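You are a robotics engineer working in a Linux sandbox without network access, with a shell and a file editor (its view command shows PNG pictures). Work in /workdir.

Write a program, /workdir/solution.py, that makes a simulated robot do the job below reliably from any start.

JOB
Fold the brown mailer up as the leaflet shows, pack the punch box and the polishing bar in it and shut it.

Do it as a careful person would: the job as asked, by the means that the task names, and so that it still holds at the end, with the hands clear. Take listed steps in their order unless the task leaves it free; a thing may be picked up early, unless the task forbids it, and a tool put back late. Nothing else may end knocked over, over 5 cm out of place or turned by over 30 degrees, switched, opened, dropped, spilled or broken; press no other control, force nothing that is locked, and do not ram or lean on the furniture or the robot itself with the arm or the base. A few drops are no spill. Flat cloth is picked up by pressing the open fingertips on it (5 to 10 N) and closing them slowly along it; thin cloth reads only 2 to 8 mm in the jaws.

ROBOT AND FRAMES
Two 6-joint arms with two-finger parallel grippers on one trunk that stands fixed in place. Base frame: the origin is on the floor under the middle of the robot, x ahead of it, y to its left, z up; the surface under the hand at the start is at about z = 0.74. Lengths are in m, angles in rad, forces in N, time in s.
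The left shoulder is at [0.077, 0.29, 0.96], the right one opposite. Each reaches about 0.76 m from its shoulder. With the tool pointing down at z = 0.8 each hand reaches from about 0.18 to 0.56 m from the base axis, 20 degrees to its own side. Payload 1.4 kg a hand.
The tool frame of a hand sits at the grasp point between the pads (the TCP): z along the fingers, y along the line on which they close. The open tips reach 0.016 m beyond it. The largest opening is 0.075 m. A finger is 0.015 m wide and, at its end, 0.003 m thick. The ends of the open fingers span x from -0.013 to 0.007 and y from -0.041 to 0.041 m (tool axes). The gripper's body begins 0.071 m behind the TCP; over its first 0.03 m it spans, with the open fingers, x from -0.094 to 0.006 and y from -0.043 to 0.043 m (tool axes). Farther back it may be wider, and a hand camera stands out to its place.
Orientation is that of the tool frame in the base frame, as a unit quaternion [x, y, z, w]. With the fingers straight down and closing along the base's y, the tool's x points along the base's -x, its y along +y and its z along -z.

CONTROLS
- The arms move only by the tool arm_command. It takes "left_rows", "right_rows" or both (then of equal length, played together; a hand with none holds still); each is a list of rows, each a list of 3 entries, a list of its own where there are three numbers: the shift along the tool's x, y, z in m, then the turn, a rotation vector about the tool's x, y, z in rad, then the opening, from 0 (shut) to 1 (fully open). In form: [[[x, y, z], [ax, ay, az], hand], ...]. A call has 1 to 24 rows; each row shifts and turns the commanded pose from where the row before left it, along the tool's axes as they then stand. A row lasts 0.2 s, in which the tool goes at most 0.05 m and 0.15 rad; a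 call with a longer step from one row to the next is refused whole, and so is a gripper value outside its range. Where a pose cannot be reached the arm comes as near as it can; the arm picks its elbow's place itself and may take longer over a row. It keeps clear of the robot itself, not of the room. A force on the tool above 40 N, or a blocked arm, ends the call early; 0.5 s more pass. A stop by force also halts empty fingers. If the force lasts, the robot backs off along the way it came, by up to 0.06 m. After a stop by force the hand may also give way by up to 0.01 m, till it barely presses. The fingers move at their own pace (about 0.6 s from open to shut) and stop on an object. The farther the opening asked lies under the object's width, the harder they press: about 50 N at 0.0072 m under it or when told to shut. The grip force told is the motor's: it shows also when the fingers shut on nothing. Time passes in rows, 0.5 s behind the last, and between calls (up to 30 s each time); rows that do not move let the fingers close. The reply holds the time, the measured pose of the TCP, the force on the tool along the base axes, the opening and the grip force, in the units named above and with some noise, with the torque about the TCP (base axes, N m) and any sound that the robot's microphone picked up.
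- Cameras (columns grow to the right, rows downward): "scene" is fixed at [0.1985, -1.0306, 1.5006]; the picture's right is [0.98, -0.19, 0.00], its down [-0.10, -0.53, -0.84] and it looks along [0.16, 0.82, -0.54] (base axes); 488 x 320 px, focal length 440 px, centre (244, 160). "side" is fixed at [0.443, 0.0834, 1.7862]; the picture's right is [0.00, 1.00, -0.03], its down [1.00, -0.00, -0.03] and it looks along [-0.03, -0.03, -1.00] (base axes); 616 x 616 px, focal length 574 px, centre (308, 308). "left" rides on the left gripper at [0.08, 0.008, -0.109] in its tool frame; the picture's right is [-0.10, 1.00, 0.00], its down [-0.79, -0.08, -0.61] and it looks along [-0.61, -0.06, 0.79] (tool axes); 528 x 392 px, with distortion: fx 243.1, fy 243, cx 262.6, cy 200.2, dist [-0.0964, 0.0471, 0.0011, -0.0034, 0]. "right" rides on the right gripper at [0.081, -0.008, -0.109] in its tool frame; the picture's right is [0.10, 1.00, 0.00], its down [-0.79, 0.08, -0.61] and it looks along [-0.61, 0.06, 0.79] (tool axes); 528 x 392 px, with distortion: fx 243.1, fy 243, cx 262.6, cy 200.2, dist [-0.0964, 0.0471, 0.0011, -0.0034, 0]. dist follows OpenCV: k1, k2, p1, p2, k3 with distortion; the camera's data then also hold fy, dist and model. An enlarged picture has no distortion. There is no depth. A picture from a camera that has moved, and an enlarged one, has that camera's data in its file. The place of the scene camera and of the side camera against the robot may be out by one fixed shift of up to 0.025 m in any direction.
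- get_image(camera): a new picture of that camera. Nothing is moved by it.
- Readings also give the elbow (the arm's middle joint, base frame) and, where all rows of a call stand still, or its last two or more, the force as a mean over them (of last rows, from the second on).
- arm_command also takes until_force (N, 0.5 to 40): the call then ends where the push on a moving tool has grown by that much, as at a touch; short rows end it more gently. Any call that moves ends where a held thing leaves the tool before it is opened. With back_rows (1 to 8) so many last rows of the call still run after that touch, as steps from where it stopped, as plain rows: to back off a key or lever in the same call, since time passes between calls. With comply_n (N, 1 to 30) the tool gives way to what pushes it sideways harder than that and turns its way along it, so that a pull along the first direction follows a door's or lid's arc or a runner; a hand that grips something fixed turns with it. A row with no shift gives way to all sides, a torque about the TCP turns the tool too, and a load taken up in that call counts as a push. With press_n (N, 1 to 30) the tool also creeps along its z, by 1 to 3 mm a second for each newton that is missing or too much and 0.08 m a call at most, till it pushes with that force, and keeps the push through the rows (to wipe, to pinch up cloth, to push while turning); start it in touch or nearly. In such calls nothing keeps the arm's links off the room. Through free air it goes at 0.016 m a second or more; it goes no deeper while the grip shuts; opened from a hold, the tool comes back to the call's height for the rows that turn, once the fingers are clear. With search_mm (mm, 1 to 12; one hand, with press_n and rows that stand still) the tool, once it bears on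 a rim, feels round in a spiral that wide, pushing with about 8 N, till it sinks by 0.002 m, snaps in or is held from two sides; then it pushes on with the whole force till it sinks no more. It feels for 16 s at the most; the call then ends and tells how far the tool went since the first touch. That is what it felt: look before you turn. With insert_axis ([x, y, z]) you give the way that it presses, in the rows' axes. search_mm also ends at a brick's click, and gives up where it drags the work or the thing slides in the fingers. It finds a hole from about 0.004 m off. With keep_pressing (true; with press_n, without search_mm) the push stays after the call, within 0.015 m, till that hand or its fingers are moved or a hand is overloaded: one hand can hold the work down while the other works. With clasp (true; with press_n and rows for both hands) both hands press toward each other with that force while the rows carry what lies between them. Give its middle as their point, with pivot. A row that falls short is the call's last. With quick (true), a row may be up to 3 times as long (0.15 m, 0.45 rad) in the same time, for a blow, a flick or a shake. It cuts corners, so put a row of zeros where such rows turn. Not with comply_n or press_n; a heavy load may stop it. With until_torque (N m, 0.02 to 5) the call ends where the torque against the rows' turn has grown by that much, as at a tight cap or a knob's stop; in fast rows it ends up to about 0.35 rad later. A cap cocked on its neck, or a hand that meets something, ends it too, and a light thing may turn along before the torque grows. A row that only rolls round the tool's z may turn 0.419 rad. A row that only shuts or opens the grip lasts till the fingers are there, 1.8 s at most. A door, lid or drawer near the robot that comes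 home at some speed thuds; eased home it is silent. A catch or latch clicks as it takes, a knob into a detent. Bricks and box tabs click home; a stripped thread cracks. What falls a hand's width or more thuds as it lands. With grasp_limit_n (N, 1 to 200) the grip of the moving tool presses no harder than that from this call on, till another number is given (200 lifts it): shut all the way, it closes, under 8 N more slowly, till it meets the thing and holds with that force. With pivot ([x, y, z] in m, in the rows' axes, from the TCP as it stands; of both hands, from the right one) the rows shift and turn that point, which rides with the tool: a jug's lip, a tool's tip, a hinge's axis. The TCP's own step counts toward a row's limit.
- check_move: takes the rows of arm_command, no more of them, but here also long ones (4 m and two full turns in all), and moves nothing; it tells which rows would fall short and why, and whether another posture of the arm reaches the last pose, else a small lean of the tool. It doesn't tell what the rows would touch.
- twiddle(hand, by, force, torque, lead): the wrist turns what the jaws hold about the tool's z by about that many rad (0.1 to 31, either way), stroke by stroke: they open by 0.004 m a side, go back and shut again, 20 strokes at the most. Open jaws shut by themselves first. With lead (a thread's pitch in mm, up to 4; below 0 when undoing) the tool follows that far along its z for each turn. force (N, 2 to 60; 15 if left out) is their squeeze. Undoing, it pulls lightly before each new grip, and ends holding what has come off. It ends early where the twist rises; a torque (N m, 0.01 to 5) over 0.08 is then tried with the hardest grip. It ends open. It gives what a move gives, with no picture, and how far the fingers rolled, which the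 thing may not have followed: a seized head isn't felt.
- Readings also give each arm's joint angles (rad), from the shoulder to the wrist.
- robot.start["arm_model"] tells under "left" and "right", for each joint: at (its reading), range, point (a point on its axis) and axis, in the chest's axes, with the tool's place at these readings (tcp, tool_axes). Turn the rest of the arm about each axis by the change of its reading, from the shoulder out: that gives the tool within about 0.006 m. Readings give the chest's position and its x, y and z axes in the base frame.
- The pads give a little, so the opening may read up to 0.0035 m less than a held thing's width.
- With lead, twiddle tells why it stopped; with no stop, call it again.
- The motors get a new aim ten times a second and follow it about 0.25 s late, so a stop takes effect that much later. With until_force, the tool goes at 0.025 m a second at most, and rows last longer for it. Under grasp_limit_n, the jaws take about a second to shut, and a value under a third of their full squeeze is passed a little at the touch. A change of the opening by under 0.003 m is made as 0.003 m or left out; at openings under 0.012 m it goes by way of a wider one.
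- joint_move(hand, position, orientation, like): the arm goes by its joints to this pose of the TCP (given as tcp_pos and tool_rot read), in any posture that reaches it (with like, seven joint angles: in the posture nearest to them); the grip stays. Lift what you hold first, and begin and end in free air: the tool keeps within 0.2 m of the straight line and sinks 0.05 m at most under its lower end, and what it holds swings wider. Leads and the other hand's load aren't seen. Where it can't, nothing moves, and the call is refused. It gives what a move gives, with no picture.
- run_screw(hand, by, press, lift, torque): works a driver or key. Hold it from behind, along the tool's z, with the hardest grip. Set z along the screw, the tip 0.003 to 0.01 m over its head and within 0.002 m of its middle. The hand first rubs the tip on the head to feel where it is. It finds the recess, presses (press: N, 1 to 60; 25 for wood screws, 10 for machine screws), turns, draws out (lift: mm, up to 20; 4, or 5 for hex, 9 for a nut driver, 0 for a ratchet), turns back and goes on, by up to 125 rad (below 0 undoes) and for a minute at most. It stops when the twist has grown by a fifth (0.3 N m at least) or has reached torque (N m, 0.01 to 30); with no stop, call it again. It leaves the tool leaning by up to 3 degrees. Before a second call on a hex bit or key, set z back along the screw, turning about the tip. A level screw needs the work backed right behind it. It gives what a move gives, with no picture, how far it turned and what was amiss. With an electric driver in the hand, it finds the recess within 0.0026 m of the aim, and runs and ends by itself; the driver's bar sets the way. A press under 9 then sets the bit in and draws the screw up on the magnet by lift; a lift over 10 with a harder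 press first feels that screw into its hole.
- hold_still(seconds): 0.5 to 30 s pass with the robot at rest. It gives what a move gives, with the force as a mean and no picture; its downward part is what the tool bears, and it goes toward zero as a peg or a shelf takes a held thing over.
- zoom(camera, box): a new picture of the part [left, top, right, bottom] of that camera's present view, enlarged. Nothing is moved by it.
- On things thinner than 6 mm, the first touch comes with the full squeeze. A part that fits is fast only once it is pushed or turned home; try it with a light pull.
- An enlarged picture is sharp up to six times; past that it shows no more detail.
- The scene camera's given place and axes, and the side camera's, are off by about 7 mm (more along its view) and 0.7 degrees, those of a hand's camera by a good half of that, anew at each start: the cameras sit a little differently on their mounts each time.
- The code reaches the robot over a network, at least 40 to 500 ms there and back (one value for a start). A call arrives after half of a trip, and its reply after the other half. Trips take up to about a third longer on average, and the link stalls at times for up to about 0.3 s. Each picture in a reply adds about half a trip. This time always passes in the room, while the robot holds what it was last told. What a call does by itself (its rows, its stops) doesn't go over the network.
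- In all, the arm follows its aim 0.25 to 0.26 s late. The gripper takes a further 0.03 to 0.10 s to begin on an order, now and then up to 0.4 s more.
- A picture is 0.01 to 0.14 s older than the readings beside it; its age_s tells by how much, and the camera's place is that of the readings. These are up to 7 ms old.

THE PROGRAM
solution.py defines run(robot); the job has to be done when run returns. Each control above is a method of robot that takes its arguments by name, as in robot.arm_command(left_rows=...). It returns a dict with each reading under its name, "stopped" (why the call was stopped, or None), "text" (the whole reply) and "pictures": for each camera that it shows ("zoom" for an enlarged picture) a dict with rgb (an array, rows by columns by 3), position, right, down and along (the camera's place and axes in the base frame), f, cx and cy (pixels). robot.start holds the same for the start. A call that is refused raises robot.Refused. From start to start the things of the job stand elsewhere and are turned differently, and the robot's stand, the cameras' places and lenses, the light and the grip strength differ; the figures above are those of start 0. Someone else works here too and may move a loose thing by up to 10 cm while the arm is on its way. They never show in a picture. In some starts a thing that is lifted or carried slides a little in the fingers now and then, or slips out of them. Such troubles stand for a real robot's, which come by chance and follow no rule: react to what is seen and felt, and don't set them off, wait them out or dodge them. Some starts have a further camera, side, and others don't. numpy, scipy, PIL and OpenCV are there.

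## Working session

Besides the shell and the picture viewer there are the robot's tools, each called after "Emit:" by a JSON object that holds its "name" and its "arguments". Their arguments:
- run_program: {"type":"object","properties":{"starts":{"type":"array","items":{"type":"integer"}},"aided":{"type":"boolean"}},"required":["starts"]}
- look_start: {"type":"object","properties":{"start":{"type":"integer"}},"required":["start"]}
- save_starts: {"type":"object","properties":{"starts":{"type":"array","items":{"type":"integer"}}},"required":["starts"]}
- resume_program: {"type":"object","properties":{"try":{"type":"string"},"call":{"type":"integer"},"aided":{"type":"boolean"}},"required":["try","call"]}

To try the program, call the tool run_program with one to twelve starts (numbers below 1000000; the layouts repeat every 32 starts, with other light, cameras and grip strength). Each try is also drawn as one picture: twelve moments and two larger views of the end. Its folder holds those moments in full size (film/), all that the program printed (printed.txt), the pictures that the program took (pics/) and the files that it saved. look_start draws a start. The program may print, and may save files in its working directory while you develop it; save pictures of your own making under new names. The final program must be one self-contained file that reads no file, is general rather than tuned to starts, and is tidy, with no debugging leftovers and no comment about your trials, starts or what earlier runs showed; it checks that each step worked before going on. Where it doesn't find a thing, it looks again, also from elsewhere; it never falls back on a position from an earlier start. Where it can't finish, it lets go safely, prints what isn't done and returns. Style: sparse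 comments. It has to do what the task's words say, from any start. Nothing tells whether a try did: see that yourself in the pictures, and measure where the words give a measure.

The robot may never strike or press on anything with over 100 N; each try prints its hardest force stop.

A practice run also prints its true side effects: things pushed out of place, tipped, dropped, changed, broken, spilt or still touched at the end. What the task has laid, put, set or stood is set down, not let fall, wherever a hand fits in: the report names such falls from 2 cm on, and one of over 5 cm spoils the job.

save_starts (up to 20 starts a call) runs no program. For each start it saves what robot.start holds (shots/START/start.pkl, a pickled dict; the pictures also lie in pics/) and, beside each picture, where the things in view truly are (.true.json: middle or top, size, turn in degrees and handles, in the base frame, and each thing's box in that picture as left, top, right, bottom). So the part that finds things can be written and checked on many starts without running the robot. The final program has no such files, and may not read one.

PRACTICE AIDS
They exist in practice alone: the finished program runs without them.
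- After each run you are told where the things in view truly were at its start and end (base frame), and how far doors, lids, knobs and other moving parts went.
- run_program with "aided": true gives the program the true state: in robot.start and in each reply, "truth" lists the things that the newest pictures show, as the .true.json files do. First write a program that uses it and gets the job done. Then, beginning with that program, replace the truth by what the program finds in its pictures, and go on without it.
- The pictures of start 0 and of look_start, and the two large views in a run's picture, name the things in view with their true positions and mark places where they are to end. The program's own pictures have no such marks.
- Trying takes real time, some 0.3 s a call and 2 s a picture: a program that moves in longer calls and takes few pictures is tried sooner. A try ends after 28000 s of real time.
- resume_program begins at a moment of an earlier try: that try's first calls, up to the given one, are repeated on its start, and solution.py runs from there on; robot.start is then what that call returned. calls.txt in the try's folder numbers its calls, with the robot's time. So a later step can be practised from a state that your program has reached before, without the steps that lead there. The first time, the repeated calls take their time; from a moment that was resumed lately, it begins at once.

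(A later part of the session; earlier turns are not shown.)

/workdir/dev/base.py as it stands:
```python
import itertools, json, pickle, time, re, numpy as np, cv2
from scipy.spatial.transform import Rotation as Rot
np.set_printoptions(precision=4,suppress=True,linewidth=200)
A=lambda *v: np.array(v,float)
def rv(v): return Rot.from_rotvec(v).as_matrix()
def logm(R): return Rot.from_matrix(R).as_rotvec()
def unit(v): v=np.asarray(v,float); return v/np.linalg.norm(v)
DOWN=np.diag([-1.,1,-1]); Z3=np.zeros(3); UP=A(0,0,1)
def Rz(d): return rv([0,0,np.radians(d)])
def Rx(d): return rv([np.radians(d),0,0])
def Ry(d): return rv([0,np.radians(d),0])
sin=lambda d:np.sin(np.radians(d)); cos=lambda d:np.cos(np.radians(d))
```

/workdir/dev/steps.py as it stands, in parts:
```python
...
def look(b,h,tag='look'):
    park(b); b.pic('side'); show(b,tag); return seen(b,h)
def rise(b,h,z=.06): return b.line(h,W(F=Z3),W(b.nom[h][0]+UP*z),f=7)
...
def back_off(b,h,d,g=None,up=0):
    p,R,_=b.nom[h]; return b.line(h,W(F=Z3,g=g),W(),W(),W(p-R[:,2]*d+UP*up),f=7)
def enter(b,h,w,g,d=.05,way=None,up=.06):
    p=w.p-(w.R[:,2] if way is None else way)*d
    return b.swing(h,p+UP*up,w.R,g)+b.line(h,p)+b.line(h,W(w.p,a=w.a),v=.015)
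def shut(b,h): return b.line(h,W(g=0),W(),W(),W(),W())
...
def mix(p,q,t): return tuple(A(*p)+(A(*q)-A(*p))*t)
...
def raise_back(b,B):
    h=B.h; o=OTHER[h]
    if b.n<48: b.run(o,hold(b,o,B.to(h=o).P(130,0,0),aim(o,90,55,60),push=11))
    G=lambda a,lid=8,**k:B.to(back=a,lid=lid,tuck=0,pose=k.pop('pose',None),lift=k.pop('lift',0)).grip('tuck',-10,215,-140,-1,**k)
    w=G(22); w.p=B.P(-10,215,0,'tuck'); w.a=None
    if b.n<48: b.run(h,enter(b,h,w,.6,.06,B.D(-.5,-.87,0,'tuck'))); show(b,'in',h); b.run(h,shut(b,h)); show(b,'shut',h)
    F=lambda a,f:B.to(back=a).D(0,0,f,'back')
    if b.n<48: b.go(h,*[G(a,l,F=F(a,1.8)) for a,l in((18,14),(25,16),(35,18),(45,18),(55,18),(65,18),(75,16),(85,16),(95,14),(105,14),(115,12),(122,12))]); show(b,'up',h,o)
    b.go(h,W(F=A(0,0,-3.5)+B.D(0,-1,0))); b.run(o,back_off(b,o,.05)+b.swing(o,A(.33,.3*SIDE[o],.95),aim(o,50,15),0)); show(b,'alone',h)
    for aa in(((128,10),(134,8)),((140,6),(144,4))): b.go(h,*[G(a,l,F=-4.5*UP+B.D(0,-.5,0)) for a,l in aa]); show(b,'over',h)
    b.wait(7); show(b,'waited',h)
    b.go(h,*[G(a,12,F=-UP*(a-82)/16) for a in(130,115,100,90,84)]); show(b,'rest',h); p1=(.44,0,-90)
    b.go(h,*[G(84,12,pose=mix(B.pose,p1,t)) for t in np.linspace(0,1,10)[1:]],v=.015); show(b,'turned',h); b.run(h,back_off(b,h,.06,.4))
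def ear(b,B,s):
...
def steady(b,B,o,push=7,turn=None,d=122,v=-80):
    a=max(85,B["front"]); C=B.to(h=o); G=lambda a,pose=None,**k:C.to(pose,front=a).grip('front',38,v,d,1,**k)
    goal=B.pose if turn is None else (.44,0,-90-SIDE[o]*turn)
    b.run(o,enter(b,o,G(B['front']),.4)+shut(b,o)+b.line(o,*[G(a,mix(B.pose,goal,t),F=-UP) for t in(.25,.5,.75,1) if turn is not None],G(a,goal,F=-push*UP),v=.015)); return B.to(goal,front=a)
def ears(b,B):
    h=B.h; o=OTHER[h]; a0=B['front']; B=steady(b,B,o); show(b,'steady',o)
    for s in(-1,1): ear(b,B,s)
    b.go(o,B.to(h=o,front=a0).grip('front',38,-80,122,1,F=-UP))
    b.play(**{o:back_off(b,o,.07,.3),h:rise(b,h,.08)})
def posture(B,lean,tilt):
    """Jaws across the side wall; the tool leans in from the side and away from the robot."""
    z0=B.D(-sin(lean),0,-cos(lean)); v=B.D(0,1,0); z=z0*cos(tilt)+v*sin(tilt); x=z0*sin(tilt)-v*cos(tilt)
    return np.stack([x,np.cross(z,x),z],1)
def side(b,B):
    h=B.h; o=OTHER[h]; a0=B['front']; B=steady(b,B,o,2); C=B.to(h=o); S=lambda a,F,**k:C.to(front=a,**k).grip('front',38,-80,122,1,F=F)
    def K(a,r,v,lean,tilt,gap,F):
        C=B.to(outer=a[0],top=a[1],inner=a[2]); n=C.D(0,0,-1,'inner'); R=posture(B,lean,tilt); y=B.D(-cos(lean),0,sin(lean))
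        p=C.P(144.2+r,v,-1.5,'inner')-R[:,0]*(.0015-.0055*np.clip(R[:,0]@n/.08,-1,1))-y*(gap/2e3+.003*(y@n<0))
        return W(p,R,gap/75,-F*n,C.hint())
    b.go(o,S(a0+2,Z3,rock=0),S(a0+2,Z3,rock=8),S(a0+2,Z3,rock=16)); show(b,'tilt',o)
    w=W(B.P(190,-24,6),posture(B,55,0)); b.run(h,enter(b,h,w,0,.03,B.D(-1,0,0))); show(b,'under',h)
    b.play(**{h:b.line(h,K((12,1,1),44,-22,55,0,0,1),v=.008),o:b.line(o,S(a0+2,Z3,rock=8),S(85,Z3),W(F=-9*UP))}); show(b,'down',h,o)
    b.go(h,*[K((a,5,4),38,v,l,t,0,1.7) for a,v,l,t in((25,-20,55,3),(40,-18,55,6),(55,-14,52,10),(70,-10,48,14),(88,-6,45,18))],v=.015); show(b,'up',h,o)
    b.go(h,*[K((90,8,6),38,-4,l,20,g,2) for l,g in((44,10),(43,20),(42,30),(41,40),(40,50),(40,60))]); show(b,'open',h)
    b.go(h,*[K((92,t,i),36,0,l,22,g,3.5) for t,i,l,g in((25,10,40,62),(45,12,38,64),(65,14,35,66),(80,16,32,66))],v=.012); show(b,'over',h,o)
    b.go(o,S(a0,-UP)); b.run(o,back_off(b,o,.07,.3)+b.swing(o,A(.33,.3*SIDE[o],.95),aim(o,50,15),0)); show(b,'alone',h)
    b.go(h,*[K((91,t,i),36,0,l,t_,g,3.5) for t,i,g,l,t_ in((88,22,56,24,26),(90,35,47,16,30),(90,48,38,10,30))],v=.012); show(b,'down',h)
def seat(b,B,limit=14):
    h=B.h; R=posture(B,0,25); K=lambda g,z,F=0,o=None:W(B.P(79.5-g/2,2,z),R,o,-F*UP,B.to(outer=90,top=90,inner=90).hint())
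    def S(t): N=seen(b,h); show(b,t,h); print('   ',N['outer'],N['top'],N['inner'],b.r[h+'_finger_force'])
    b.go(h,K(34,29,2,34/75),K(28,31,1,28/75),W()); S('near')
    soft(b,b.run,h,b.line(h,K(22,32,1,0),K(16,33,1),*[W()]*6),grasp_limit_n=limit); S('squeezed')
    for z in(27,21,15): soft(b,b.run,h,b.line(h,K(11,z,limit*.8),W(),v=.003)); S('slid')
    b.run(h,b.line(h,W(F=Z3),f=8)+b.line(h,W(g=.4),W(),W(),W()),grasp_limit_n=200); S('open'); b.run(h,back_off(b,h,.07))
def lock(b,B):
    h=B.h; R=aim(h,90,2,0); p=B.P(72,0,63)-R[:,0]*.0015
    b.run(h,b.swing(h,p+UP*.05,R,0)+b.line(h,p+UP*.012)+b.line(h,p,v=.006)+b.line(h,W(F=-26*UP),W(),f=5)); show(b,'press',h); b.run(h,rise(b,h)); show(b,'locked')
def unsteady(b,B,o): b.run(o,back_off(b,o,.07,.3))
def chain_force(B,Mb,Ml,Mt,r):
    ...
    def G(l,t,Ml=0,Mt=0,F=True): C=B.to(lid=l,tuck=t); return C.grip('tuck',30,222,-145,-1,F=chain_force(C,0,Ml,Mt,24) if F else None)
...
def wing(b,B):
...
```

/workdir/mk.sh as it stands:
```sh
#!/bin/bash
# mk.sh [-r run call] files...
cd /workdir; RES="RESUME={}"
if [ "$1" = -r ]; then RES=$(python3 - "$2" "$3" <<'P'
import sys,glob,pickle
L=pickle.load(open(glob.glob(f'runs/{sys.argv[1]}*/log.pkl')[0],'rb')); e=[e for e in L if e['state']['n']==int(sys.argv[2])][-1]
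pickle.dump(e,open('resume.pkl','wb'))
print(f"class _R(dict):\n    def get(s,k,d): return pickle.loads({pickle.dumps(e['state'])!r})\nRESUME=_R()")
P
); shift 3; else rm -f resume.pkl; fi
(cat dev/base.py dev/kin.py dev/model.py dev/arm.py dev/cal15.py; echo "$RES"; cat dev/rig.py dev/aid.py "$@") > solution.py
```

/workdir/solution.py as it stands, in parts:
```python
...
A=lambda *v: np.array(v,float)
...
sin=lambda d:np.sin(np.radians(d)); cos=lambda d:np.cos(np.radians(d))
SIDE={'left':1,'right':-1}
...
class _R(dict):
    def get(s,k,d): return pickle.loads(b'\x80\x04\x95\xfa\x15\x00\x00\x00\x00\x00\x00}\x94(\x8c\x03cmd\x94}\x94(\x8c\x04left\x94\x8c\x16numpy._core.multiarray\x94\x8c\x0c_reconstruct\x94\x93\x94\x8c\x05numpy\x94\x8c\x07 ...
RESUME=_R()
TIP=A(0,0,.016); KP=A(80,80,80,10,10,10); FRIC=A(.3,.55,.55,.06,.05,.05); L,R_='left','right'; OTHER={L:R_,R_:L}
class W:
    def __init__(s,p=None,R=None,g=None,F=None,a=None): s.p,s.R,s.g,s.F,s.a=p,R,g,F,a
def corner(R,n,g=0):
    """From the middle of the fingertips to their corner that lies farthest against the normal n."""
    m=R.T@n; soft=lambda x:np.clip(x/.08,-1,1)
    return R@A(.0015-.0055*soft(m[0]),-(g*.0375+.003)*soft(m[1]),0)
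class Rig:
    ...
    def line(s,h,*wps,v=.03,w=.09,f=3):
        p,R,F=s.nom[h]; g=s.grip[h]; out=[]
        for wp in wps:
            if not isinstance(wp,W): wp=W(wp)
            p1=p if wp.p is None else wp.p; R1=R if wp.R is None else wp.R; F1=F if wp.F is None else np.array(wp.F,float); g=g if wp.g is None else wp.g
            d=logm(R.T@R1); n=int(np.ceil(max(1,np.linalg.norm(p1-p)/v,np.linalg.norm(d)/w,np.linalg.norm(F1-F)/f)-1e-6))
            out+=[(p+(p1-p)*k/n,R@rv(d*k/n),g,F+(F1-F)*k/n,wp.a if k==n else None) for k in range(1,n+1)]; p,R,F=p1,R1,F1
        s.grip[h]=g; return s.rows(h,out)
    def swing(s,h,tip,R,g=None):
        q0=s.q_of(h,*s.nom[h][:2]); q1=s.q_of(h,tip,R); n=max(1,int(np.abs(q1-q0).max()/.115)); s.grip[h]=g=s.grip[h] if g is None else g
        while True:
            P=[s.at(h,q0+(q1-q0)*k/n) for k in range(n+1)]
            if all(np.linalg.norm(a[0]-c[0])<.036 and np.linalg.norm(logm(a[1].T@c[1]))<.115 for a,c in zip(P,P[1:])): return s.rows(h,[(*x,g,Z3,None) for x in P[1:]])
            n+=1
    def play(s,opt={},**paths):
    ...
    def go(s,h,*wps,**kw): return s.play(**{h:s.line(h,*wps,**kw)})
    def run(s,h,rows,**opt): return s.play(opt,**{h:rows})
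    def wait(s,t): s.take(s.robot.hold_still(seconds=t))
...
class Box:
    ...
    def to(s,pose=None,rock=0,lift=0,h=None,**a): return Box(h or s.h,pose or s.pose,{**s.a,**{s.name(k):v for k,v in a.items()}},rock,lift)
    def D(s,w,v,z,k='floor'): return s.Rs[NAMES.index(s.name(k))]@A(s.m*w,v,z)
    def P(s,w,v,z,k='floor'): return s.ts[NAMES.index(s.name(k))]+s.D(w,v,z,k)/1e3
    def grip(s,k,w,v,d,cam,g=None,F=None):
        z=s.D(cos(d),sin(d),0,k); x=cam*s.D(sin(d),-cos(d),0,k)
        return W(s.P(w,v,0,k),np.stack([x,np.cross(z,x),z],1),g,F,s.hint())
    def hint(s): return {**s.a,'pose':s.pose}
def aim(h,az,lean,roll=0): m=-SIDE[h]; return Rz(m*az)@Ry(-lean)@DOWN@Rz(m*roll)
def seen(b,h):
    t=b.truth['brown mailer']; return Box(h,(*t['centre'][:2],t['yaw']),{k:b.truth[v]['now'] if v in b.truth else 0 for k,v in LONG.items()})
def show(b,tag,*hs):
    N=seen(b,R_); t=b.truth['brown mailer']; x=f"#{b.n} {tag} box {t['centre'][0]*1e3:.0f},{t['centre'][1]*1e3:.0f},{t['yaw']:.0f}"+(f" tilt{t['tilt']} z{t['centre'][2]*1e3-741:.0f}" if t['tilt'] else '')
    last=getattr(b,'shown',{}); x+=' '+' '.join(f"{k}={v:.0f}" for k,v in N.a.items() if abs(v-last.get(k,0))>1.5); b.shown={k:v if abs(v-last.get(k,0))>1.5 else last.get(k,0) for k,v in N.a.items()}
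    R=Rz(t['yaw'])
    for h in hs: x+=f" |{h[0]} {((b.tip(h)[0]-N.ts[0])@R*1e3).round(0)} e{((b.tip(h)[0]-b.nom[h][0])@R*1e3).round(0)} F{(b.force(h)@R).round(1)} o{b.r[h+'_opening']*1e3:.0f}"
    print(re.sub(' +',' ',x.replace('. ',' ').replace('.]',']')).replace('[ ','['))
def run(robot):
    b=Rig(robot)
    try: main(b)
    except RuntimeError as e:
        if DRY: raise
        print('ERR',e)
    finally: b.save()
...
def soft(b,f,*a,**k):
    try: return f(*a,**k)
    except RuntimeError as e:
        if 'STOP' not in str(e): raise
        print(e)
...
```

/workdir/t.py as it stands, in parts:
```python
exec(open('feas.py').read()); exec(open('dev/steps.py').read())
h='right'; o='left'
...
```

```bash
cd /workdir; python3 - <<'E'
s=open('dev/steps.py').read()
s=s.replace("""    b.go(h,*[G(a,12,F=-UP*(a-82)/16) for a in(130,115,100,90,84)]); show(b,'rest',h); p1=(.44,0,-90)
    b.go(h,*[G(84,12,pose=mix(B.pose,p1,t)) for t in np.linspace(0,1,10)[1:]],v=.015)""","""    b.go(h,*[G(a,l,F=-UP*f) for a,l,f in((130,8,4),(115,6,4),(100,2,5),(94,-3,7),(92,-6,7))]); show(b,'flat',h); b.wait(3)
    b.go(h,G(86,-1,F=-4*UP),G(82,2,F=Z3)); show(b,'rest',h); p1=(.44,0,-90)
    b.go(h,*[G(82,2,pose=mix(B.pose,p1,t)) for t in np.linspace(0,1,10)[1:]],v=.015)""")
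i=s.index('def side(b,B):'); j=s.index('def seat(')
s=s[:i]+'''def side(b,B):
    h=B.h; o=OTHER[h]; C=B.to(h=o); first=C['inner']<45
    if first:
        a0=B['back']; S=lambda a,F=None,rock=0:C.to(back=a,rock=-rock,lift=95*sin(rock)).grip('bear',98,80,220,-1,F=F); v0=22
        b.run(o,enter(b,o,S(a0),.35)+shut(b,o)); show(b,'ear',o); up=[S(90,Z3),S(90,Z3,8),S(90,Z3,16)]; down=[S(90,Z3,8),S(90,Z3),W(F=-12*UP)]
    else:
        B=steady(b,B,o,2); C=B.to(h=o); S=lambda F,rock=0:C.to(rock=rock).grip('front',38,-80,122,1,F=F); v0=-22
        up=[S(Z3),S(Z3,8),S(Z3,16)]; down=[S(Z3,8),S(Z3),W(F=-9*UP)]
    B=B.to(back=90)
    def K(a,r,v,lean,tilt,gap,F):
        C=B.to(outer=a[0],top=a[1],inner=a[2]); n=C.D(0,0,-1,'inner'); R=posture(B,lean,tilt); y=B.D(-cos(lean),0,sin(lean))
        p=C.P(144.2+r,v,-1.5,'inner')-R[:,0]*(.0015-.0055*np.clip(R[:,0]@n/.08,-1,1))-y*(gap/2e3+.003*(y@n<0))
        return W(p,R,gap/75,-F*n,C.hint())
    b.go(o,*up); show(b,'tilt',o)
    w=W(B.P(190,v0*1.1,6),posture(B,55,0)); b.run(h,enter(b,h,w,0,.03,B.D(-1,0,0))); show(b,'under',h)
    b.play(**{h:b.line(h,K((12,1,1),44,v0,55,0,0,1),v=.008),o:b.line(o,*down)}); show(b,'down',h,o)
    b.go(h,*[K((a,5,4),38,v*v0,l,t,0,1.7) for a,v,l,t in((25,.8,55,4),(40,.6,55,10),(55,.4,52,16),(70,.2,48,21),(88,0,45,25))],v=.015); show(b,'up',h,o)
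    b.go(h,*[K((90,8,6),38,0,l,27,g,2) for l,g in((44,10),(43,20),(42,30),(41,40),(40,50),(40,60))]); show(b,'open',h)
    b.go(h,*[K((92,t,i),36,0,l,t_,g,3.5) for t,i,l,g,t_ in((25,10,40,62,29),(45,12,38,64,32),(65,14,35,66,35),(80,16,32,66,38))],v=.012); show(b,'over',h,o)
    if first: b.go(h,K((91,88,22),36,0,24,39,56,3.5),v=.012); show(b,'more',h,o)
    b.go(o,W(F=-UP)); b.run(o,back_off(b,o,.07,.3)+b.swing(o,A(.33,.3*SIDE[o],.95),aim(o,50,15),0)); show(b,'alone',h)
    b.go(h,*[K((91,t,i),36,0,l,t_,g,3.5) for t,i,g,l,t_ in((88,22,56,24,39),(90,35,47,16,39),(90,48,38,10,39))],v=.012); show(b,'down',h)
'''+s[j:]
open('dev/steps.py','w').write(s)
E
grep -n "seat\|lock" runs/04[0-3]*/solution.py 2>/dev/null | head; ls runs/042_start15; cat runs/042_start15/printed.txt | tail -20; cat runs/034_start15/printed.txt; cat runs/041_start15/printed.txt | tail -12
```

```text
runs/041_start15/solution.py:361:def seat(b,B,limit=14):
runs/041_start15/solution.py:368:def lock(b,B):
runs/041_start15/solution.py:370:    b.run(h,b.swing(h,p+UP*.05,R,0)+b.line(h,p+UP*.012)+b.line(h,p,v=.006)+b.line(h,W(F=-26*UP),W(),f=5)); show(b,'press',h); b.run(h,rise(b,h)); show(b,'locked')
runs/041_start15/solution.py:372:    B=look(b,L); side(b,B); seat(b,B); lock(b,seen(b,L)); look(b,L)
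runs/042_start15/solution.py:361:def seat(b,B,limit=14):
runs/042_start15/solution.py:368:def lock(b,B):
runs/042_start15/solution.py:370:    b.run(h,b.swing(h,p+UP*.05,R,0)+b.line(h,p+UP*.012)+b.line(h,p,v=.006)+b.line(h,W(F=-26*UP),W(),f=5)); show(b,'press',h); b.run(h,rise(b,h)); show(b,'locked')
runs/043_start15/solution.py:361:def seat(b,B,limit=14):
runs/043_start15/solution.py:368:def lock(b,B):
runs/043_start15/solution.py:370:    b.run(h,b.swing(h,p+UP*.05,R,0)+b.line(h,p+UP*.012)+b.line(h,p,v=.006)+b.line(h,W(F=-26*UP),W(),f=5)); show(b,'press',h); b.run(h,rise(b,h)); show(b,'locked')
calls.txt
film
film.png
log.pkl
pics
printed.txt
solution.py
#152 in box 446,6,-84 front=88 back=68 lid=17 fearL=89 bearL=90 outerL=90 topL=70 innerL=108 fearR=89 bearR=89 outerR=90 topR=88 innerR=92 |l [-75 2 13] e[-1 2 -1] F[0.2 0 0.1] o22
    89.8 69.9 108.5 0.0
#153 lim6 box 447,3,-84 |l [-77 3 13] e[0 3 -1] F[0.2 -0.1 0.1] o9
    89.9 70.5 109.5 6.5
#154 open box 446,9,-85 innerL=96 |l [-71 1 13] e[1 3 -1] F[0.2 -0.1 0 ] o22
    88.8 69.7 96.1 0.5
#155 lim9 box 447,3,-84 innerL=111 |l [-77 2 13] e[1 3 -1] F[0.1 -0.1 0.1] o9
    90.0 69.1 111.0 19.5
#156 push box 447,3,-84 topL=73 innerL=108 |l [-78 -1 10] e[-1 -0 -4] F[-0.1 -0.2 -20.8] o9
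    90.0 72.6 107.6 19.9
#158 open box 447,4,-84 topL=70 |l [-76 2 12] e[1 3 -2] F[0.1 -0.3 0.4] o23
    89.8 69.8 108.7 0.0
#159 lim12 box 447,3,-84 innerL=110 |l [-77 2 12] e[1 2 -2] F[0 -0.3 0.4] o9
    90.0 69.8 110.3 12.1
EXTRA {'heard': 'click'}
#160 push box 447,3,-84 topL=84 innerL=97 |l [-78 -2 5] e[-0 -1 -9] F[-0.5 -0.8 -18.6] o9
    89.7 83.8 96.7 12.9
#162 open box 446,4,-84 |l [-76 1 8] e[0 1 -6] F[-0.1 -0.3 1.8] o22
    89.5 83.0 96.2 0.0
#50 alone box 433,38,-27 front=80 back=114 lid=30 tuck=-7 topR=2 |l [12 -64 117] e[-1 -0 -5] F[-0.9 -1.2 -2.3] o2
#51 over box 434,38,-27 back=124 tuck=-11 |l [12 -80 100] e[-1 -2 -9] F[-1.1 -0.4 -2.9] o2
#52 over box 434,38,-27 back=133 lid=27 |l [11 -93 83] e[-2 -2 -10] F[-0.3 -0.3 -3 ] o2
#53 waited box 434,38,-27 |l [11 -93 83] e[-2 -3 -10] F[-0.3 -0.3 -3 ] o2
#54 rest box 431,36,-27 back=78 lid=19 tuck=-2 |l [13 47 164] e[-1 0 -2] F[-0.3 -0.3 0.4] o2
#55 turned box 432,3,-90 tilt1 z1 back=77 tuck=1 |l [13 51 166] e[-0 1 -0] F[-0.1 -0.2 0.1] o2
#58 look box 432,4,-89 
    89.3 84.1 81.8 9.5
#141 slid box 436,12,-86 |l [-73 5 26] e[1 -4 -1] F[-0.2 1.2 -12.8] o18
    89.4 83.8 82.3 9.3
#142 slid box 436,12,-86 |l [-73 5 25] e[1 -4 4] F[0.2 2.2 -15.7] o18
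    89.4 83.8 82.3 9.3
#143 slid box 436,12,-86 |l [-73 5 24] e[1 -4 9] F[0.5 3.1 -18.1] o18
    89.4 83.7 82.4 10.8
#144 open box 446,6,-84 topL=70 innerL=109 |l [-79 4 20] e[2 1 5] F[-0.1 0.9 -3.5] o30
    89.8 69.8 108.9 0.0
#147 press box 446,6,-84 |l [-70 -3 58] e[0 -3 -5] F[-0.1 -0 -25.9] o0
#148 locked box 446,6,-84 
#150 look box 446,6,-84 
```

```bash
cd /workdir; python3 - <<'E'
s=open('dev/steps.py').read()
i=s.index('def seat('); j=s.index('def unsteady(')
s=s[:i]+'''def seat(b,B):
    h=B.h; R=posture(B,0,39); K=lambda g,z,F=0,o=None:W(B.P(79.5-g/2,4,z),R,o,-F*UP,B.to(back=90,outer=90,top=90,inner=90).hint())
    def S(t): N=seen(b,h); show(b,t,h); print('   ',N['outer'],N['top'],N['inner'],b.r[h+'_finger_force'])
    b.go(h,K(33,29,2,33/75),K(25,25,1,25/75),W()); S('near')
    for limit in(11,8,14):
        soft(b,b.run,h,b.line(h,K(20,23,1,0),K(12,22,1),*[W()]*6),grasp_limit_n=32); S('squeezed')
        soft(b,b.run,h,b.line(h,W(),W(),W()),grasp_limit_n=limit); S('eased')
        r=b.run(h,b.line(h,K(10,16,limit*1.2+13),W(),W(),v=.003,f=4)); S('pushed')
        b.run(h,b.line(h,W(F=Z3),f=8)+b.line(h,W(g=.4),W(),W(),W()),grasp_limit_n=200); S('open')
        if 'click' in r.get('heard',''): break
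        b.go(h,K(25,25,0,25/75))
    b.run(h,back_off(b,h,.07))
def lock(b,B):
    h=B.h; R=posture(B,0,30); p=B.P(72,0,61)-corner(R,UP)
    b.run(h,b.swing(h,p+UP*.03,R,0)+b.line(h,p+UP*.012)+b.line(h,p,v=.006)+b.line(h,W(F=-26*UP),W(),f=5)); show(b,'press',h); b.run(h,rise(b,h)); show(b,'locked')
'''+s[j:]
open('dev/steps.py','w').write(s)
E
tail -8 runs/034_start15/solution.py; tail -5 runs/035_start15/solution.py; tail -5 runs/036_start15/solution.py; cat runs/035_start15/printed.txt | tail -30
```

```text
    b.wait(4); b.go(h,*[K(a,np.interp(a,(85,150),(0,2.7))) for a in(135,120,105,90,75)],v=.015); b.go(h,b.nom[h][0]+B.D(.045,0,.03)); show(b,'out')
def ears(b,B):
    h=B.h; o=OTHER[h]
    b.run(o,hold(b,o,B.P(0,8,0),aim(o,75,33,-30),push=15))
    for s in(-1,1): ear(b,B,s)
    b.play(**{o:back_off(b,o,.13),h:rise(b,h,.08)})
def main(b):
    B=seen(b,L).to((.437,.038,-27)); raise_back(b,B); B=look(b,R_)
    for s in(-1,1): ear(b,B,s)
    b.go(o,B.to(h=o,front=a0).grip('front',38,-80,122,1,F=-UP))
    b.play(**{o:back_off(b,o,.07,.3),h:rise(b,h,.08)})
def main(b):
    B=seen(b,R_); ears(b,B); B=look(b,L); ears(b,B); look(b,L)
    for gg in((32,26,20),(15,11),(8,5,0)):
        b.go(h,*[W(B.P(79.5-max(g,10)/2,0,29),R,g/75,Z3,B.to(outer=90,top=90,inner=90).hint()) for g in gg],W(),W()); show(b,'squeeze',h); print(b.r[h+'_finger_force'])
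    b.wait(2); b.go(h,W(g=.25),W(),W(),W()); show(b,'let',h); b.run(h,back_off(b,h,.08))
def main(b):
    B=seen(b,R_); side(b,B); look(b,L)
#59 steady box 433,3,-89 front=85 back=77 lid=18 |l [-41 -52 32] e[-2 -1 -1] F[0.4 -0 -7.2] o3
#61 fear box 434,4,-88 fearR=43 |r [102 -31 23] e[-1 8 6] F[-1.5 1.3 -0.4] o0
#62 fear box 434,4,-88 fearR=100 |r [73 -16 23] e[-5 -1 5] F[-2.1 0.4 -0.5] o0
#63 fear box 434,4,-88 fearR=162 |r [49 -35 20] e[-3 -9 -1] F[-1.3 -1.2 -0.1] o0
#66 out box 434,4,-88 fearR=94
#68 bear box 433,4,-89 tilt1 z2 bearR=45 |r [103 31 17] e[-5 -7 0] F[-1 -0.9 -0.1] o0
#69 bear box 433,4,-89 bearR=100 |r [72 21 23] e[-7 -3 4] F[-0.9 0.1 -0.1] o0
#70 bear box 434,4,-89 back=68 bearR=154 |r [48 33 17] e[-2 7 6] F[-1.9 2 -0.9] o0
#73 out box 434,4,-88 bearR=89
#77 look box 434,4,-88 front=79
#78 steady box 436,6,-88 front=84 |r [40 -52 34] e[0 1 2] F[-0.6 0.1 -8 ] o3
#80 fear box 437,6,-88 fearL=49 |l [-101 -28 23] e[1 10 5] F[2.8 2 -1.3] o0
#81 fear box 437,6,-88 fearL=104 |l [-72 -15 23] e[5 0 4] F[2.5 0.4 -1 ] o0
#82 fear box 437,6,-88 fearL=164 |l [-47 -36 20] e[3 -9 -1] F[0.8 -1.3 -0.2] o0
#85 out box 437,6,-88 fearL=95
#87 bear box 436,6,-88 tilt5 z4 front=89 back=78 bearL=36 |l [-101 37 20] e[4 -3 1] F[1.3 -1 0.1] o0
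#88 bear box 437,6,-88 front=84 back=75 bearL=105 |l [-71 23 27] e[6 -2 4] F[1.8 0.9 -0.2] o0
#89 bear box 437,6,-88 back=68 bearL=158 |l [-45 33 17] e[3 7 4] F[0.7 1.1 -0.6] o0
#92 out box 437,6,-88 bearL=91
#96 look box 436,6,-88 front=78
```

```bash
cd /workdir; cat > dev/m.py <<'E'
DRY=False
def main(b):
    B=seen(b,L).to((.437,.038,-27)); raise_back(b,B); B=look(b,R_); ears(b,B); B=look(b,L); ears(b,B)
    for h in(R_,L):
        B=look(b,h); side(b,B); B=B.to(back=90); seat(b,B); lock(b,seen(b,h))
    look(b,L)
E
./mk.sh -r 033 48 dev/steps.py dev/m.py; python3 dry.py 15
```

```text
dry ok 102 calls 384 scall 1 raise_back:59<main:183: HANDS -3
call 2 raise_back:59<main:183: HANDS -3
call 42 side:91<main:185: l BODY-wingL 3
call 43 side:100<main:185: l BODY-wingL 3
call 45 side:102<main:185: l BODY-wingL 3
call 46 side:103<main:185: l BODY-wingL 3
call 47 side:104<main:185: l BODY-wingL 3
call 48 side:105<main:185: l BODY-wingL 3
call 49 side:106<main:185: l BODY-wingL 3
call 50 side:107<main:185: l BODY-wingL 3
call 51 side:107<main:185: l BODY-wingL 3
call 70 lock:123<main:185: r BODY-tuck 0
call 71 lock:123<main:185: r BODY-tuck 0
call 100 lock:123<main:185: l BODY-tuck 0
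call 101 lock:123<main:185: l BODY-tuck 0
```

```bash
cd /workdir; sed -i 's/h=B.h; R=posture(B,0,30); p=B.P(72,0,61)/h=B.h; R=posture(B,0,38); p=B.P(72,-3,61)/' dev/steps.py; sed -i 's/^def side(b,B):/def side(b,B):\n    if DRY: import sys; print(B.a,file=sys.stderr)/' dev/steps.py; ./mk.sh -r 033 48 dev/steps.py dev/m.py; python3 dry.py 15 2>&1 | head -8; sed -i '/if DRY: import sys/d' dev/steps.py
```

```text
call 1 raise_back:59<main:184: HANDS -3
call 2 raise_back:59<main:184: HANDS -3
{'front': 80.0, 'back': 82, 'lid': 2, 'tuck': 0, 'fearL': -1.3, 'bearL': 0.2, 'outerL': 0.1, 'topL': -0.0, 'innerL': -0.0, 'wingL': 0.2, 'fearR': -1.3, 'bearR': 0.3, 'outerR': -3.9, 'topR': 3.0, 'innerR': 0.0, 'wingR': 0.3}
call 42 side:92<main:186: l BODY-wingL 3
call 43 side:101<main:186: l BODY-wingL 3
call 45 side:103<main:186: l BODY-wingL 3
call 46 side:104<main:186: l BODY-wingL 3
call 47 side:105<main:186: l BODY-wingL 3
```

```bash
cd /workdir; sed -i 's/b.go(o,B.to(h=o,front=a0).grip/b.go(o,B.to(fear=90,bear=90).to(h=o,front=a0).grip/' dev/steps.py; ./mk.sh -r 033 48 dev/steps.py dev/m.py; python3 dry.py 15 2>&1 | head -18
```

```text
call 1 raise_back:59<main:183: HANDS -3
call 2 raise_back:59<main:183: HANDS -3
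call 43 side:100<main:185: l table 5
call 44 side:101<main:185: l table 5
dry ok 102 calls 385 s
```

Emit:
{"name": "resume_program", "arguments": {"try": "033_start15", "call": 48, "aided": true}}

```text
start 15: the program crashed; ended at 297 s after 71 calls; force stops 0; side effects: none; picture: runs/050_start15/film.png
truly, at the start (base frame, m): brown mailer middle [0.432, 0.01, 0.741], turned -82.0 degrees; punch box middle [0.43, 0.319, 0.748], turned -140.0 degrees; brown mailer inside top [0.436, 0.011, 0.743], turned -82.0 degrees; polishing bar middle [0.533, -0.288, 0.748], turned -51.0 degrees; brown mailer left front ear middle [0.343, 0.093, 0.741], turned to -0.0 degrees (shut 90.0, open 0.0); brown mailer left outer wall middle [0.416, 0.117, 0.741], turned to -0.0 degrees (shut 90.0, open 0.0); brown mailer left wall top middle [0.411, 0.149, 0.741], turned to -0.0 degrees (shut 90.0, open 0.0); brown mailer left inner wall middle [0.407, 0.181, 0.741], turned to -0.0 degrees (shut 90.0, open 0.0); brown mailer front wall middle [0.356, -0.001, 0.741], turned to 0.0 degrees (shut 90.0, open 0.0); brown mailer left back ear middle [0.493, 0.116, 0.741], turned to 0.0 degrees (shut 90.0, open 0.0); brown mailer right front ear middle [0.372, -0.096, 0.741], turned to -0.0 degrees (shut 90.0, open 0.0); brown mailer back wall middle [0.509, 0.021, 0.741], turned to -0.0 degrees (shut 90.0, open 0.0); brown mailer right outer wall middle [0.448, -0.097, 0.741], turned to -0.0 degrees (shut 90.0, open 0.0); brown mailer left lid wing middle [0.57, 0.12, 0.741], turned to 0.0 degrees (shut 90.0, open 0.0); brown mailer right wall top middle [0.453, -0.129, 0.741], turned to -0.0 degrees (shut 90.0, open 0.0); brown mailer right back ear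 middle [0.521, -0.073, 0.741], turned to 0.0 degrees (shut 90.0, open 0.0)
truly, at the end (base frame, m): brown mailer middle [0.459, 0.147, 0.741], turned -109.0 degrees; punch box middle [0.43, 0.319, 0.748], turned -140.0 degrees; brown mailer inside top [0.463, 0.146, 0.743], turned -109.0 degrees; polishing bar middle [0.533, -0.288, 0.748], turned -51.0 degrees; brown mailer right inner wall middle [0.408, 0.001, 0.797], turned to 1.0 degrees (shut 90.0, open 0.0); brown mailer right wall top middle [0.416, 0.025, 0.778], turned to 1.0 degrees (shut 90.0, open 0.0); brown mailer right outer wall middle [0.425, 0.05, 0.759], turned to 35.3 degrees (shut 90.0, open 0.0); brown mailer right back ear middle [0.466, 0.065, 0.774], turned to 88.6 degrees (shut 90.0, open 0.0); brown mailer right lid wing middle [0.487, 0.044, 0.844], turned to 0.0 degrees (shut 90.0, open 0.0); brown mailer right front ear middle [0.404, 0.089, 0.773], turned to 94.2 degrees (shut 90.0, open 0.0); brown mailer back wall middle [0.511, 0.129, 0.77], turned to 76.0 degrees (shut 90.0, open 0.0); brown mailer front wall middle [0.409, 0.165, 0.77], turned to 79.1 degrees (shut 90.0, open 0.0); brown mailer left front ear middle [0.452, 0.227, 0.773], turned to 94.6 degrees (shut 90.0, open 0.0); brown mailer lid middle [0.517, 0.127, 0.845], turned to 14.9 degrees (shut 90.0, open 0.0); brown mailer tuck flap middle [0.516, 0.127, 0.916], turned to -1.3 degrees (shut 90.0, open 0.0); brown mailer left lid wing middle [0.546, 0.21, 0.844], turned to 0.2 degrees (shut 90.0, open 0.0)
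truly, parts that move: brown mailer left front ear turns from 90 (shut) to 0 (open) degrees: -0 at the start, -2.2 to 163.4 on the way, 94.6 at the end; brown mailer left outer wall turns from 90 (shut) to 0 (open) degrees: -0 at the start, -0.1 to 3 on the way, 0.9 at the end; brown mailer left wall top turns from 90 (shut) to 0 (open) degrees: -0 at the start, -0 to -0 on the way, -0 at the end; brown mailer left inner wall turns from 90 (shut) to 0 (open) degrees: -0 at the start, -0 to -0 on the way, -0 at the end; brown mailer front wall turns from 90 (shut) to 0 (open) degrees: 0 at the start, 0 to 136.2 on the way, 79.1 at the end; brown mailer left back ear turns from 90 (shut) to 0 (open) degrees: 0 at the start, 0 to 157.8 on the way, 112 at the end; brown mailer right front ear turns from 90 (shut) to 0 (open) degrees: -0 at the start, -2.2 to 163.1 on the way, 94.2 at the end; brown mailer back wall turns from 90 (shut) to 0 (open) degrees: -0 at the start, -0.2 to 134.1 on the way, 76 at the end
rR=69 topR=4 innerR=3 wingR=-6 |r [128 31 20] e[27 -7 -23] F[-5.9 2.5 -6.8] o66 |l [-63 21 29] e[-26 -2 -3] F[3.5 -2.2 -10.2] o2
#106 more box 430,50,-103 lid=9 |r [136 33 19] e[35 -5 -22] F[-3.1 0.8 -3.2] o56 |l [-63 21 29] e[-26 -2 -3] F[3.5 -2.2 -10.2] o2
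#108 alone box 443,113,-106 back=78 lid=15 outerR=41 topR=2 innerR=2 wingR=0 |r [191 38 19] e[28 -10 -22] F[-1.7 0.5 -1.7] o56
#109 down box 449,123,-107 outerR=35 |r [204 43 17] e[29 -6 -17] F[-0.5 0.7 -1.6] o38
#110 near box 459,146,-109 back=76 |r [207 49 19] e[6 -4 -6] F[-0.7 1 -1.7] o25
    35.0 1.0 1.0 0.1
#111 squeezed box 459,146,-109 |r [213 50 16] e[6 -5 -6] F[-0.6 0.6 -1.2] o1
    35.0 1.0 1.0 0.0
#112 eased box 459,146,-109 |r [213 50 16] e[6 -5 -6] F[-0.6 0.6 -1.2] o1
    35.0 1.0 1.0 0.2
#113 pushed box 459,146,-109 |r [230 32 -5] e[22 -23 -21] F[0.5 1.2 -25.6] o1
    35.0 1.0 1.0 0.0
#114 open box 459,146,-109 |r [212 51 12] e[4 -4 -4] F[-0.7 1.2 -1.3] o30
    35.0 1.0 1.0 0.0
#116 squeezed box 459,147,-109 |r [210 51 16] e[3 -4 -6] F[0.5 -0.5 1 ] o0
    35.3 1.0 1.0 41.1
#117 eased box 459,147,-109 |r [210 51 16] e[3 -4 -6] F[0.5 -0.5 1 ] o0
    35.3 1.0 1.0 40.9
#118 pushed box 459,147,-109 |r [227 34 -3] e[18 -22 -19] F[-0.1 1.8 -23 ] o0
    35.3 1.0 1.0 40.8
Traceback (most recent call last):
  File "solution.py", line 250, in run
    try: main(b)
         ~~~~^^^
  File "solution.py", line 447, in main
    B=look(b,h); side(b,B); B=B.to(back=90); seat(b,B); lock(b,seen(b,h))
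                                             ~~~~^^^^^
  File "solution.py", line 379, in seat
    b.run(h,b.line(h,W(F=Z3),f=8)+b.line(h,W(g=.4),W(),W(),W()),grasp_limit_n=200); S('open')
    ~~~~~^^^^^^^^^^^^^^^^^^^^^^^^^^^^^^^^^^^^^^^^^^^^^^^^^^^^^^^^^^^^^^^^^^^^^^^^^
  File "solution.py", line 212, in run
    def run(s,h,rows,**opt): return s.play(opt,**{h:rows})
                                    ~~~~~~^^^^^^^^^^^^^^^^
  File "solution.py", line 205, in play
    r=s.take(s.robot.arm_command(**a,**opt))
             ~~~~~~~~~~~~~~~~~~~^^^^^^^^^^^
Refused: row 1 steps farther than a row can; nothing moved
```

```bash
cd /workdir; grep -v "^#\(6\|7\|8\|9[0-4]\)" runs/050_start15/printed.txt | head -24; ls runs/050_start15/film
```

```text
#50 alone box 434,38,-27 front=80 back=114 lid=30 tuck=-6 topR=2 |l [12 -63 119] e[-0 1 -4] F[-1 -1.7 -2.1] o2
#51 over box 434,39,-27 back=124 tuck=-11 |l [12 -81 100] e[-1 -2 -9] F[-1.2 -0.5 -2.8] o2
#52 over box 434,39,-27 back=134 lid=26 |l [12 -94 83] e[-1 -2 -9] F[-0.4 -0.6 -2.4] o2
#53 waited box 434,39,-27 |l [12 -94 83] e[-1 -2 -10] F[-0.3 -0.5 -2.4] o2
#54 flat box 433,37,-25 tilt1 z1 back=70 lid=24 tuck=-6 |l [12 63 161] e[-3 7 -6] F[-1.5 -1 -4.9] o2
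#56 rest box 430,33,-27 tilt1 z1 lid=16 tuck=-2 |l [12 75 164] e[-2 0 -3] F[-0.2 -0.4 0.4] o2
#57 turned box 433,6,-89 tilt1 z1 |l [16 74 166] e[-2 0 -1] F[0.5 -0.4 -0.3] o2
#98 look box 438,6,-89 front=79
#99 ear box 440,3,-89 tilt3 z3 |l [-77 38 39] e[0 1 0] F[-0 0.2 -0.6] o2
#100 tilt box 444,4,-86 tilt15 z13 back=87 bearL=89 |l [-76 13 50] e[-0 -1 -1] F[0 0.1 0.7] o2
#101 under box 444,5,-86 tilt15 z13 |r [190 6 4] e[1 -2 -2] F[-0.7 0.3 -0.1] o0
#102 down box 443,5,-86 outerR=9 topR=6 innerR=5 |r [187 7 21] e[-1 -2 1] F[-0.7 -0.2 0.7] o0 |l [-77 21 30] e[-3 -2 -2] F[0.2 0.9 -12.9] o2
#103 up box 430,18,-98 tilt3 z5 back=89 bearL=102 outerL=2 outerR=73 topR=-5 innerR=-7 wingR=-4 |r [104 22 88] e[14 -6 -16] F[-5.5 0.7 -0.3] o0 |l [-71 19 30] e[-4 -3 -3] F[0.2 0.9 -12.7] o2
#104 open box 431,31,-101 tilt4 z6 fearL=102 bearL=107 outerR=72 innerR=-5 |r [128 27 71] e[12 -11 -14] F[-4.5 0.9 0.4] o60
#105 over box 430,50,-103 back=87 fearL=95 bearL=112 outerR=69 topR=4 innerR=3 wingR=-6 |r [128 31 20] e[27 -7 -23] F[-5.9 2.5 -6.8] o66 |l [-63 21 29] e[-26 -2 -3] F[3.5 -2.2 -10.2] o2
#106 more box 430,50,-103 lid=9 |r [136 33 19] e[35 -5 -22] F[-3.1 0.8 -3.2] o56 |l [-63 21 29] e[-26 -2 -3] F[3.5 -2.2 -10.2] o2
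#108 alone box 443,113,-106 back=78 lid=15 outerR=41 topR=2 innerR=2 wingR=0 |r [191 38 19] e[28 -10 -22] F[-1.7 0.5 -1.7] o56
#109 down box 449,123,-107 outerR=35 |r [204 43 17] e[29 -6 -17] F[-0.5 0.7 -1.6] o38
#110 near box 459,146,-109 back=76 |r [207 49 19] e[6 -4 -6] F[-0.7 1 -1.7] o25
    35.0 1.0 1.0 0.1
#111 squeezed box 459,146,-109 |r [213 50 16] e[6 -5 -6] F[-0.6 0.6 -1.2] o1
    35.0 1.0 1.0 0.0
#112 eased box 459,146,-109 |r [213 50 16] e[6 -5 -6] F[-0.6 0.6 -1.2] o1
    35.0 1.0 1.0 0.2
00_0s.png
01_23s.png
02_41s.png
03_62s.png
04_82s.png
05_105s.png
06_129s.png
07_152s.png
08_181s.png
09_211s.png
10_257s.png
11_297s.png
```

```bash
cd /workdir
python3 - <<'E'
s=open('dev/steps.py').read()
s=s.replace("""    b.go(h,*[G(a,l,F=-UP*f) for a,l,f in((130,8,4),(115,6,4),(100,2,5),(94,-3,7),(92,-6,7))]); show(b,'flat',h); b.wait(3)
    b.go(h,G(86,-1,F=-4*UP),G(82,2,F=Z3)); show(b,'rest',h); p1=(.44,0,-90)
    b.go(h,*[G(82,2,pose=mix(B.pose,p1,t)) for t in np.linspace(0,1,10)[1:]],v=.015)""","""    b.go(h,*[G(a,12,F=-UP*(a-82)/16) for a in(130,115,100,90,84)]); show(b,'rest',h); p1=(.44,0,-90)
    b.go(h,*[G(84,12,pose=mix(B.pose,p1,t)) for t in np.linspace(0,1,10)[1:]],v=.015)""")
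i=s.index('def side(b,B):'); j=s.index('def seat(')
s=s[:i]+'''def lid_grip(B,o,back,lid,F=None,rock=0,pose=None): return B.to(pose,h=o,back=back,lid=lid,rock=-rock,lift=95*sin(rock)).grip('lid',56,150,212,-1,F=F)
def take_lid(b,B,o,turn):
    a0,l0=B['back'],B['lid']; goal=(.44,0,-90-SIDE[o]*turn)
    b.run(o,enter(b,o,lid_grip(B,o,a0,l0),.45,.08,up=.03)+shut(b,o)); show(b,'lid',o)
    b.go(o,*[lid_grip(B,o,a0,l0,Z3,pose=mix(B.pose,goal,t)) for t in(.25,.5,.75,1)],v=.015); return B.to(goal)
def upright(b,B,o):
    l0=B['lid']; v=B.D(0,1,0); S=lambda *a:lid_grip(B,o,*a)
    return b.line(o,S(88,l0+7,-UP),S(92,l0+5,-4*UP),W(F=-11*UP-v),S(92,6,-11*UP-1.8*v),S(92,-3,-11*UP-2.5*v),v=.008)
def side(b,B):
    h=B.h; o=OTHER[h]; B=take_lid(b,B,o,-4); S=lambda rock:lid_grip(B0,o,B0['back'],B0['lid'],Z3,rock); B0=B; v0=22
    B=B.to(back=90,lid=0)
    def K(a,r,v,lean,tilt,gap,F):
        C=B.to(outer=a[0],top=a[1],inner=a[2]); n=C.D(0,0,-1,'inner'); R=posture(B,lean,tilt); y=B.D(-cos(lean),0,sin(lean))
        p=C.P(144.2+r,v,-1.5,'inner')-R[:,0]*(.0015-.0055*np.clip(R[:,0]@n/.08,-1,1))-y*(gap/2e3+.003*(y@n<0))
        return W(p,R,gap/75,-F*n,C.hint())
    b.go(o,S(8),S(16)); show(b,'tilt',o)
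    w=W(B.P(190,v0*1.1,6),posture(B,55,0)); b.run(h,enter(b,h,w,0,.03,B.D(-1,0,0))); show(b,'under',h)
    b.play(**{h:b.line(h,K((12,1,1),44,v0,55,0,0,1),v=.008),o:b.line(o,S(8),S(0))}); b.run(o,upright(b,B0,o)); show(b,'down',h,o)
    b.go(h,*[K((a,5,4),38,v*v0,l,t,0,1.7) for a,v,l,t in((25,.8,55,4),(40,.6,55,10),(55,.4,52,16),(70,.2,48,21),(88,0,45,25))],v=.015); show(b,'up',h,o)
    if seen(b,h)['outer']<80 and not DRY: raise RuntimeError('not up')
    b.go(h,*[K((90,8,6),38,0,l,27,g,2) for l,g in((44,10),(43,20),(42,30),(41,40),(40,50),(40,60))]); show(b,'open',h)
    b.go(h,*[K((92,t,i),36,0,l,t_,g,3.5) for t,i,l,g,t_ in((25,10,40,62,29),(45,12,38,64,32),(65,14,35,66,35),(80,16,32,66,38))],v=.012); show(b,'over',h,o)
    b.go(h,*[K((91,t,i),36,0,l,t_,g,3.5) for t,i,g,l,t_ in((88,22,56,24,39),(90,35,47,16,39),(90,48,38,10,39))],v=.012); show(b,'down',h,o); return B
'''+s[j:]
s=s.replace("W(),W(),W()),grasp_limit_n=200); S('open')","W(),W(),W()),grasp_limit_n=200); S('open')").replace("b.line(h,W(F=Z3),f=8)+b.line(h,W(g=.4)","b.line(h,W(F=Z3),f=4)+b.line(h,W(g=.4)")
s=s.replace("B.to(back=90,outer=90,top=90,inner=90).hint())\n    def S(t)","B.to(outer=90,top=90,inner=90).hint())\n    def S(t)")
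s=s.replace("def unsteady(","def drop_lid(b,B,o): b.go(o,lid_grip(B,o,90,8,-3*UP),W(F=Z3)); b.run(o,back_off(b,o,.08,.45))\ndef unsteady(")
open('dev/steps.py','w').write(s)
E
cat > dev/m.py <<'E'
DRY=False
def main(b):
    for h in(R_,L):
        B=look(b,h); B=side(b,B); seat(b,B); lock(b,B); drop_lid(b,B,OTHER[h])
    look(b,L)
E
./mk.sh -r 050 98 dev/steps.py dev/m.py; python3 dry.py 15 2>&1 | head -28
```

```text
dry ok 65 calls 392 s
```

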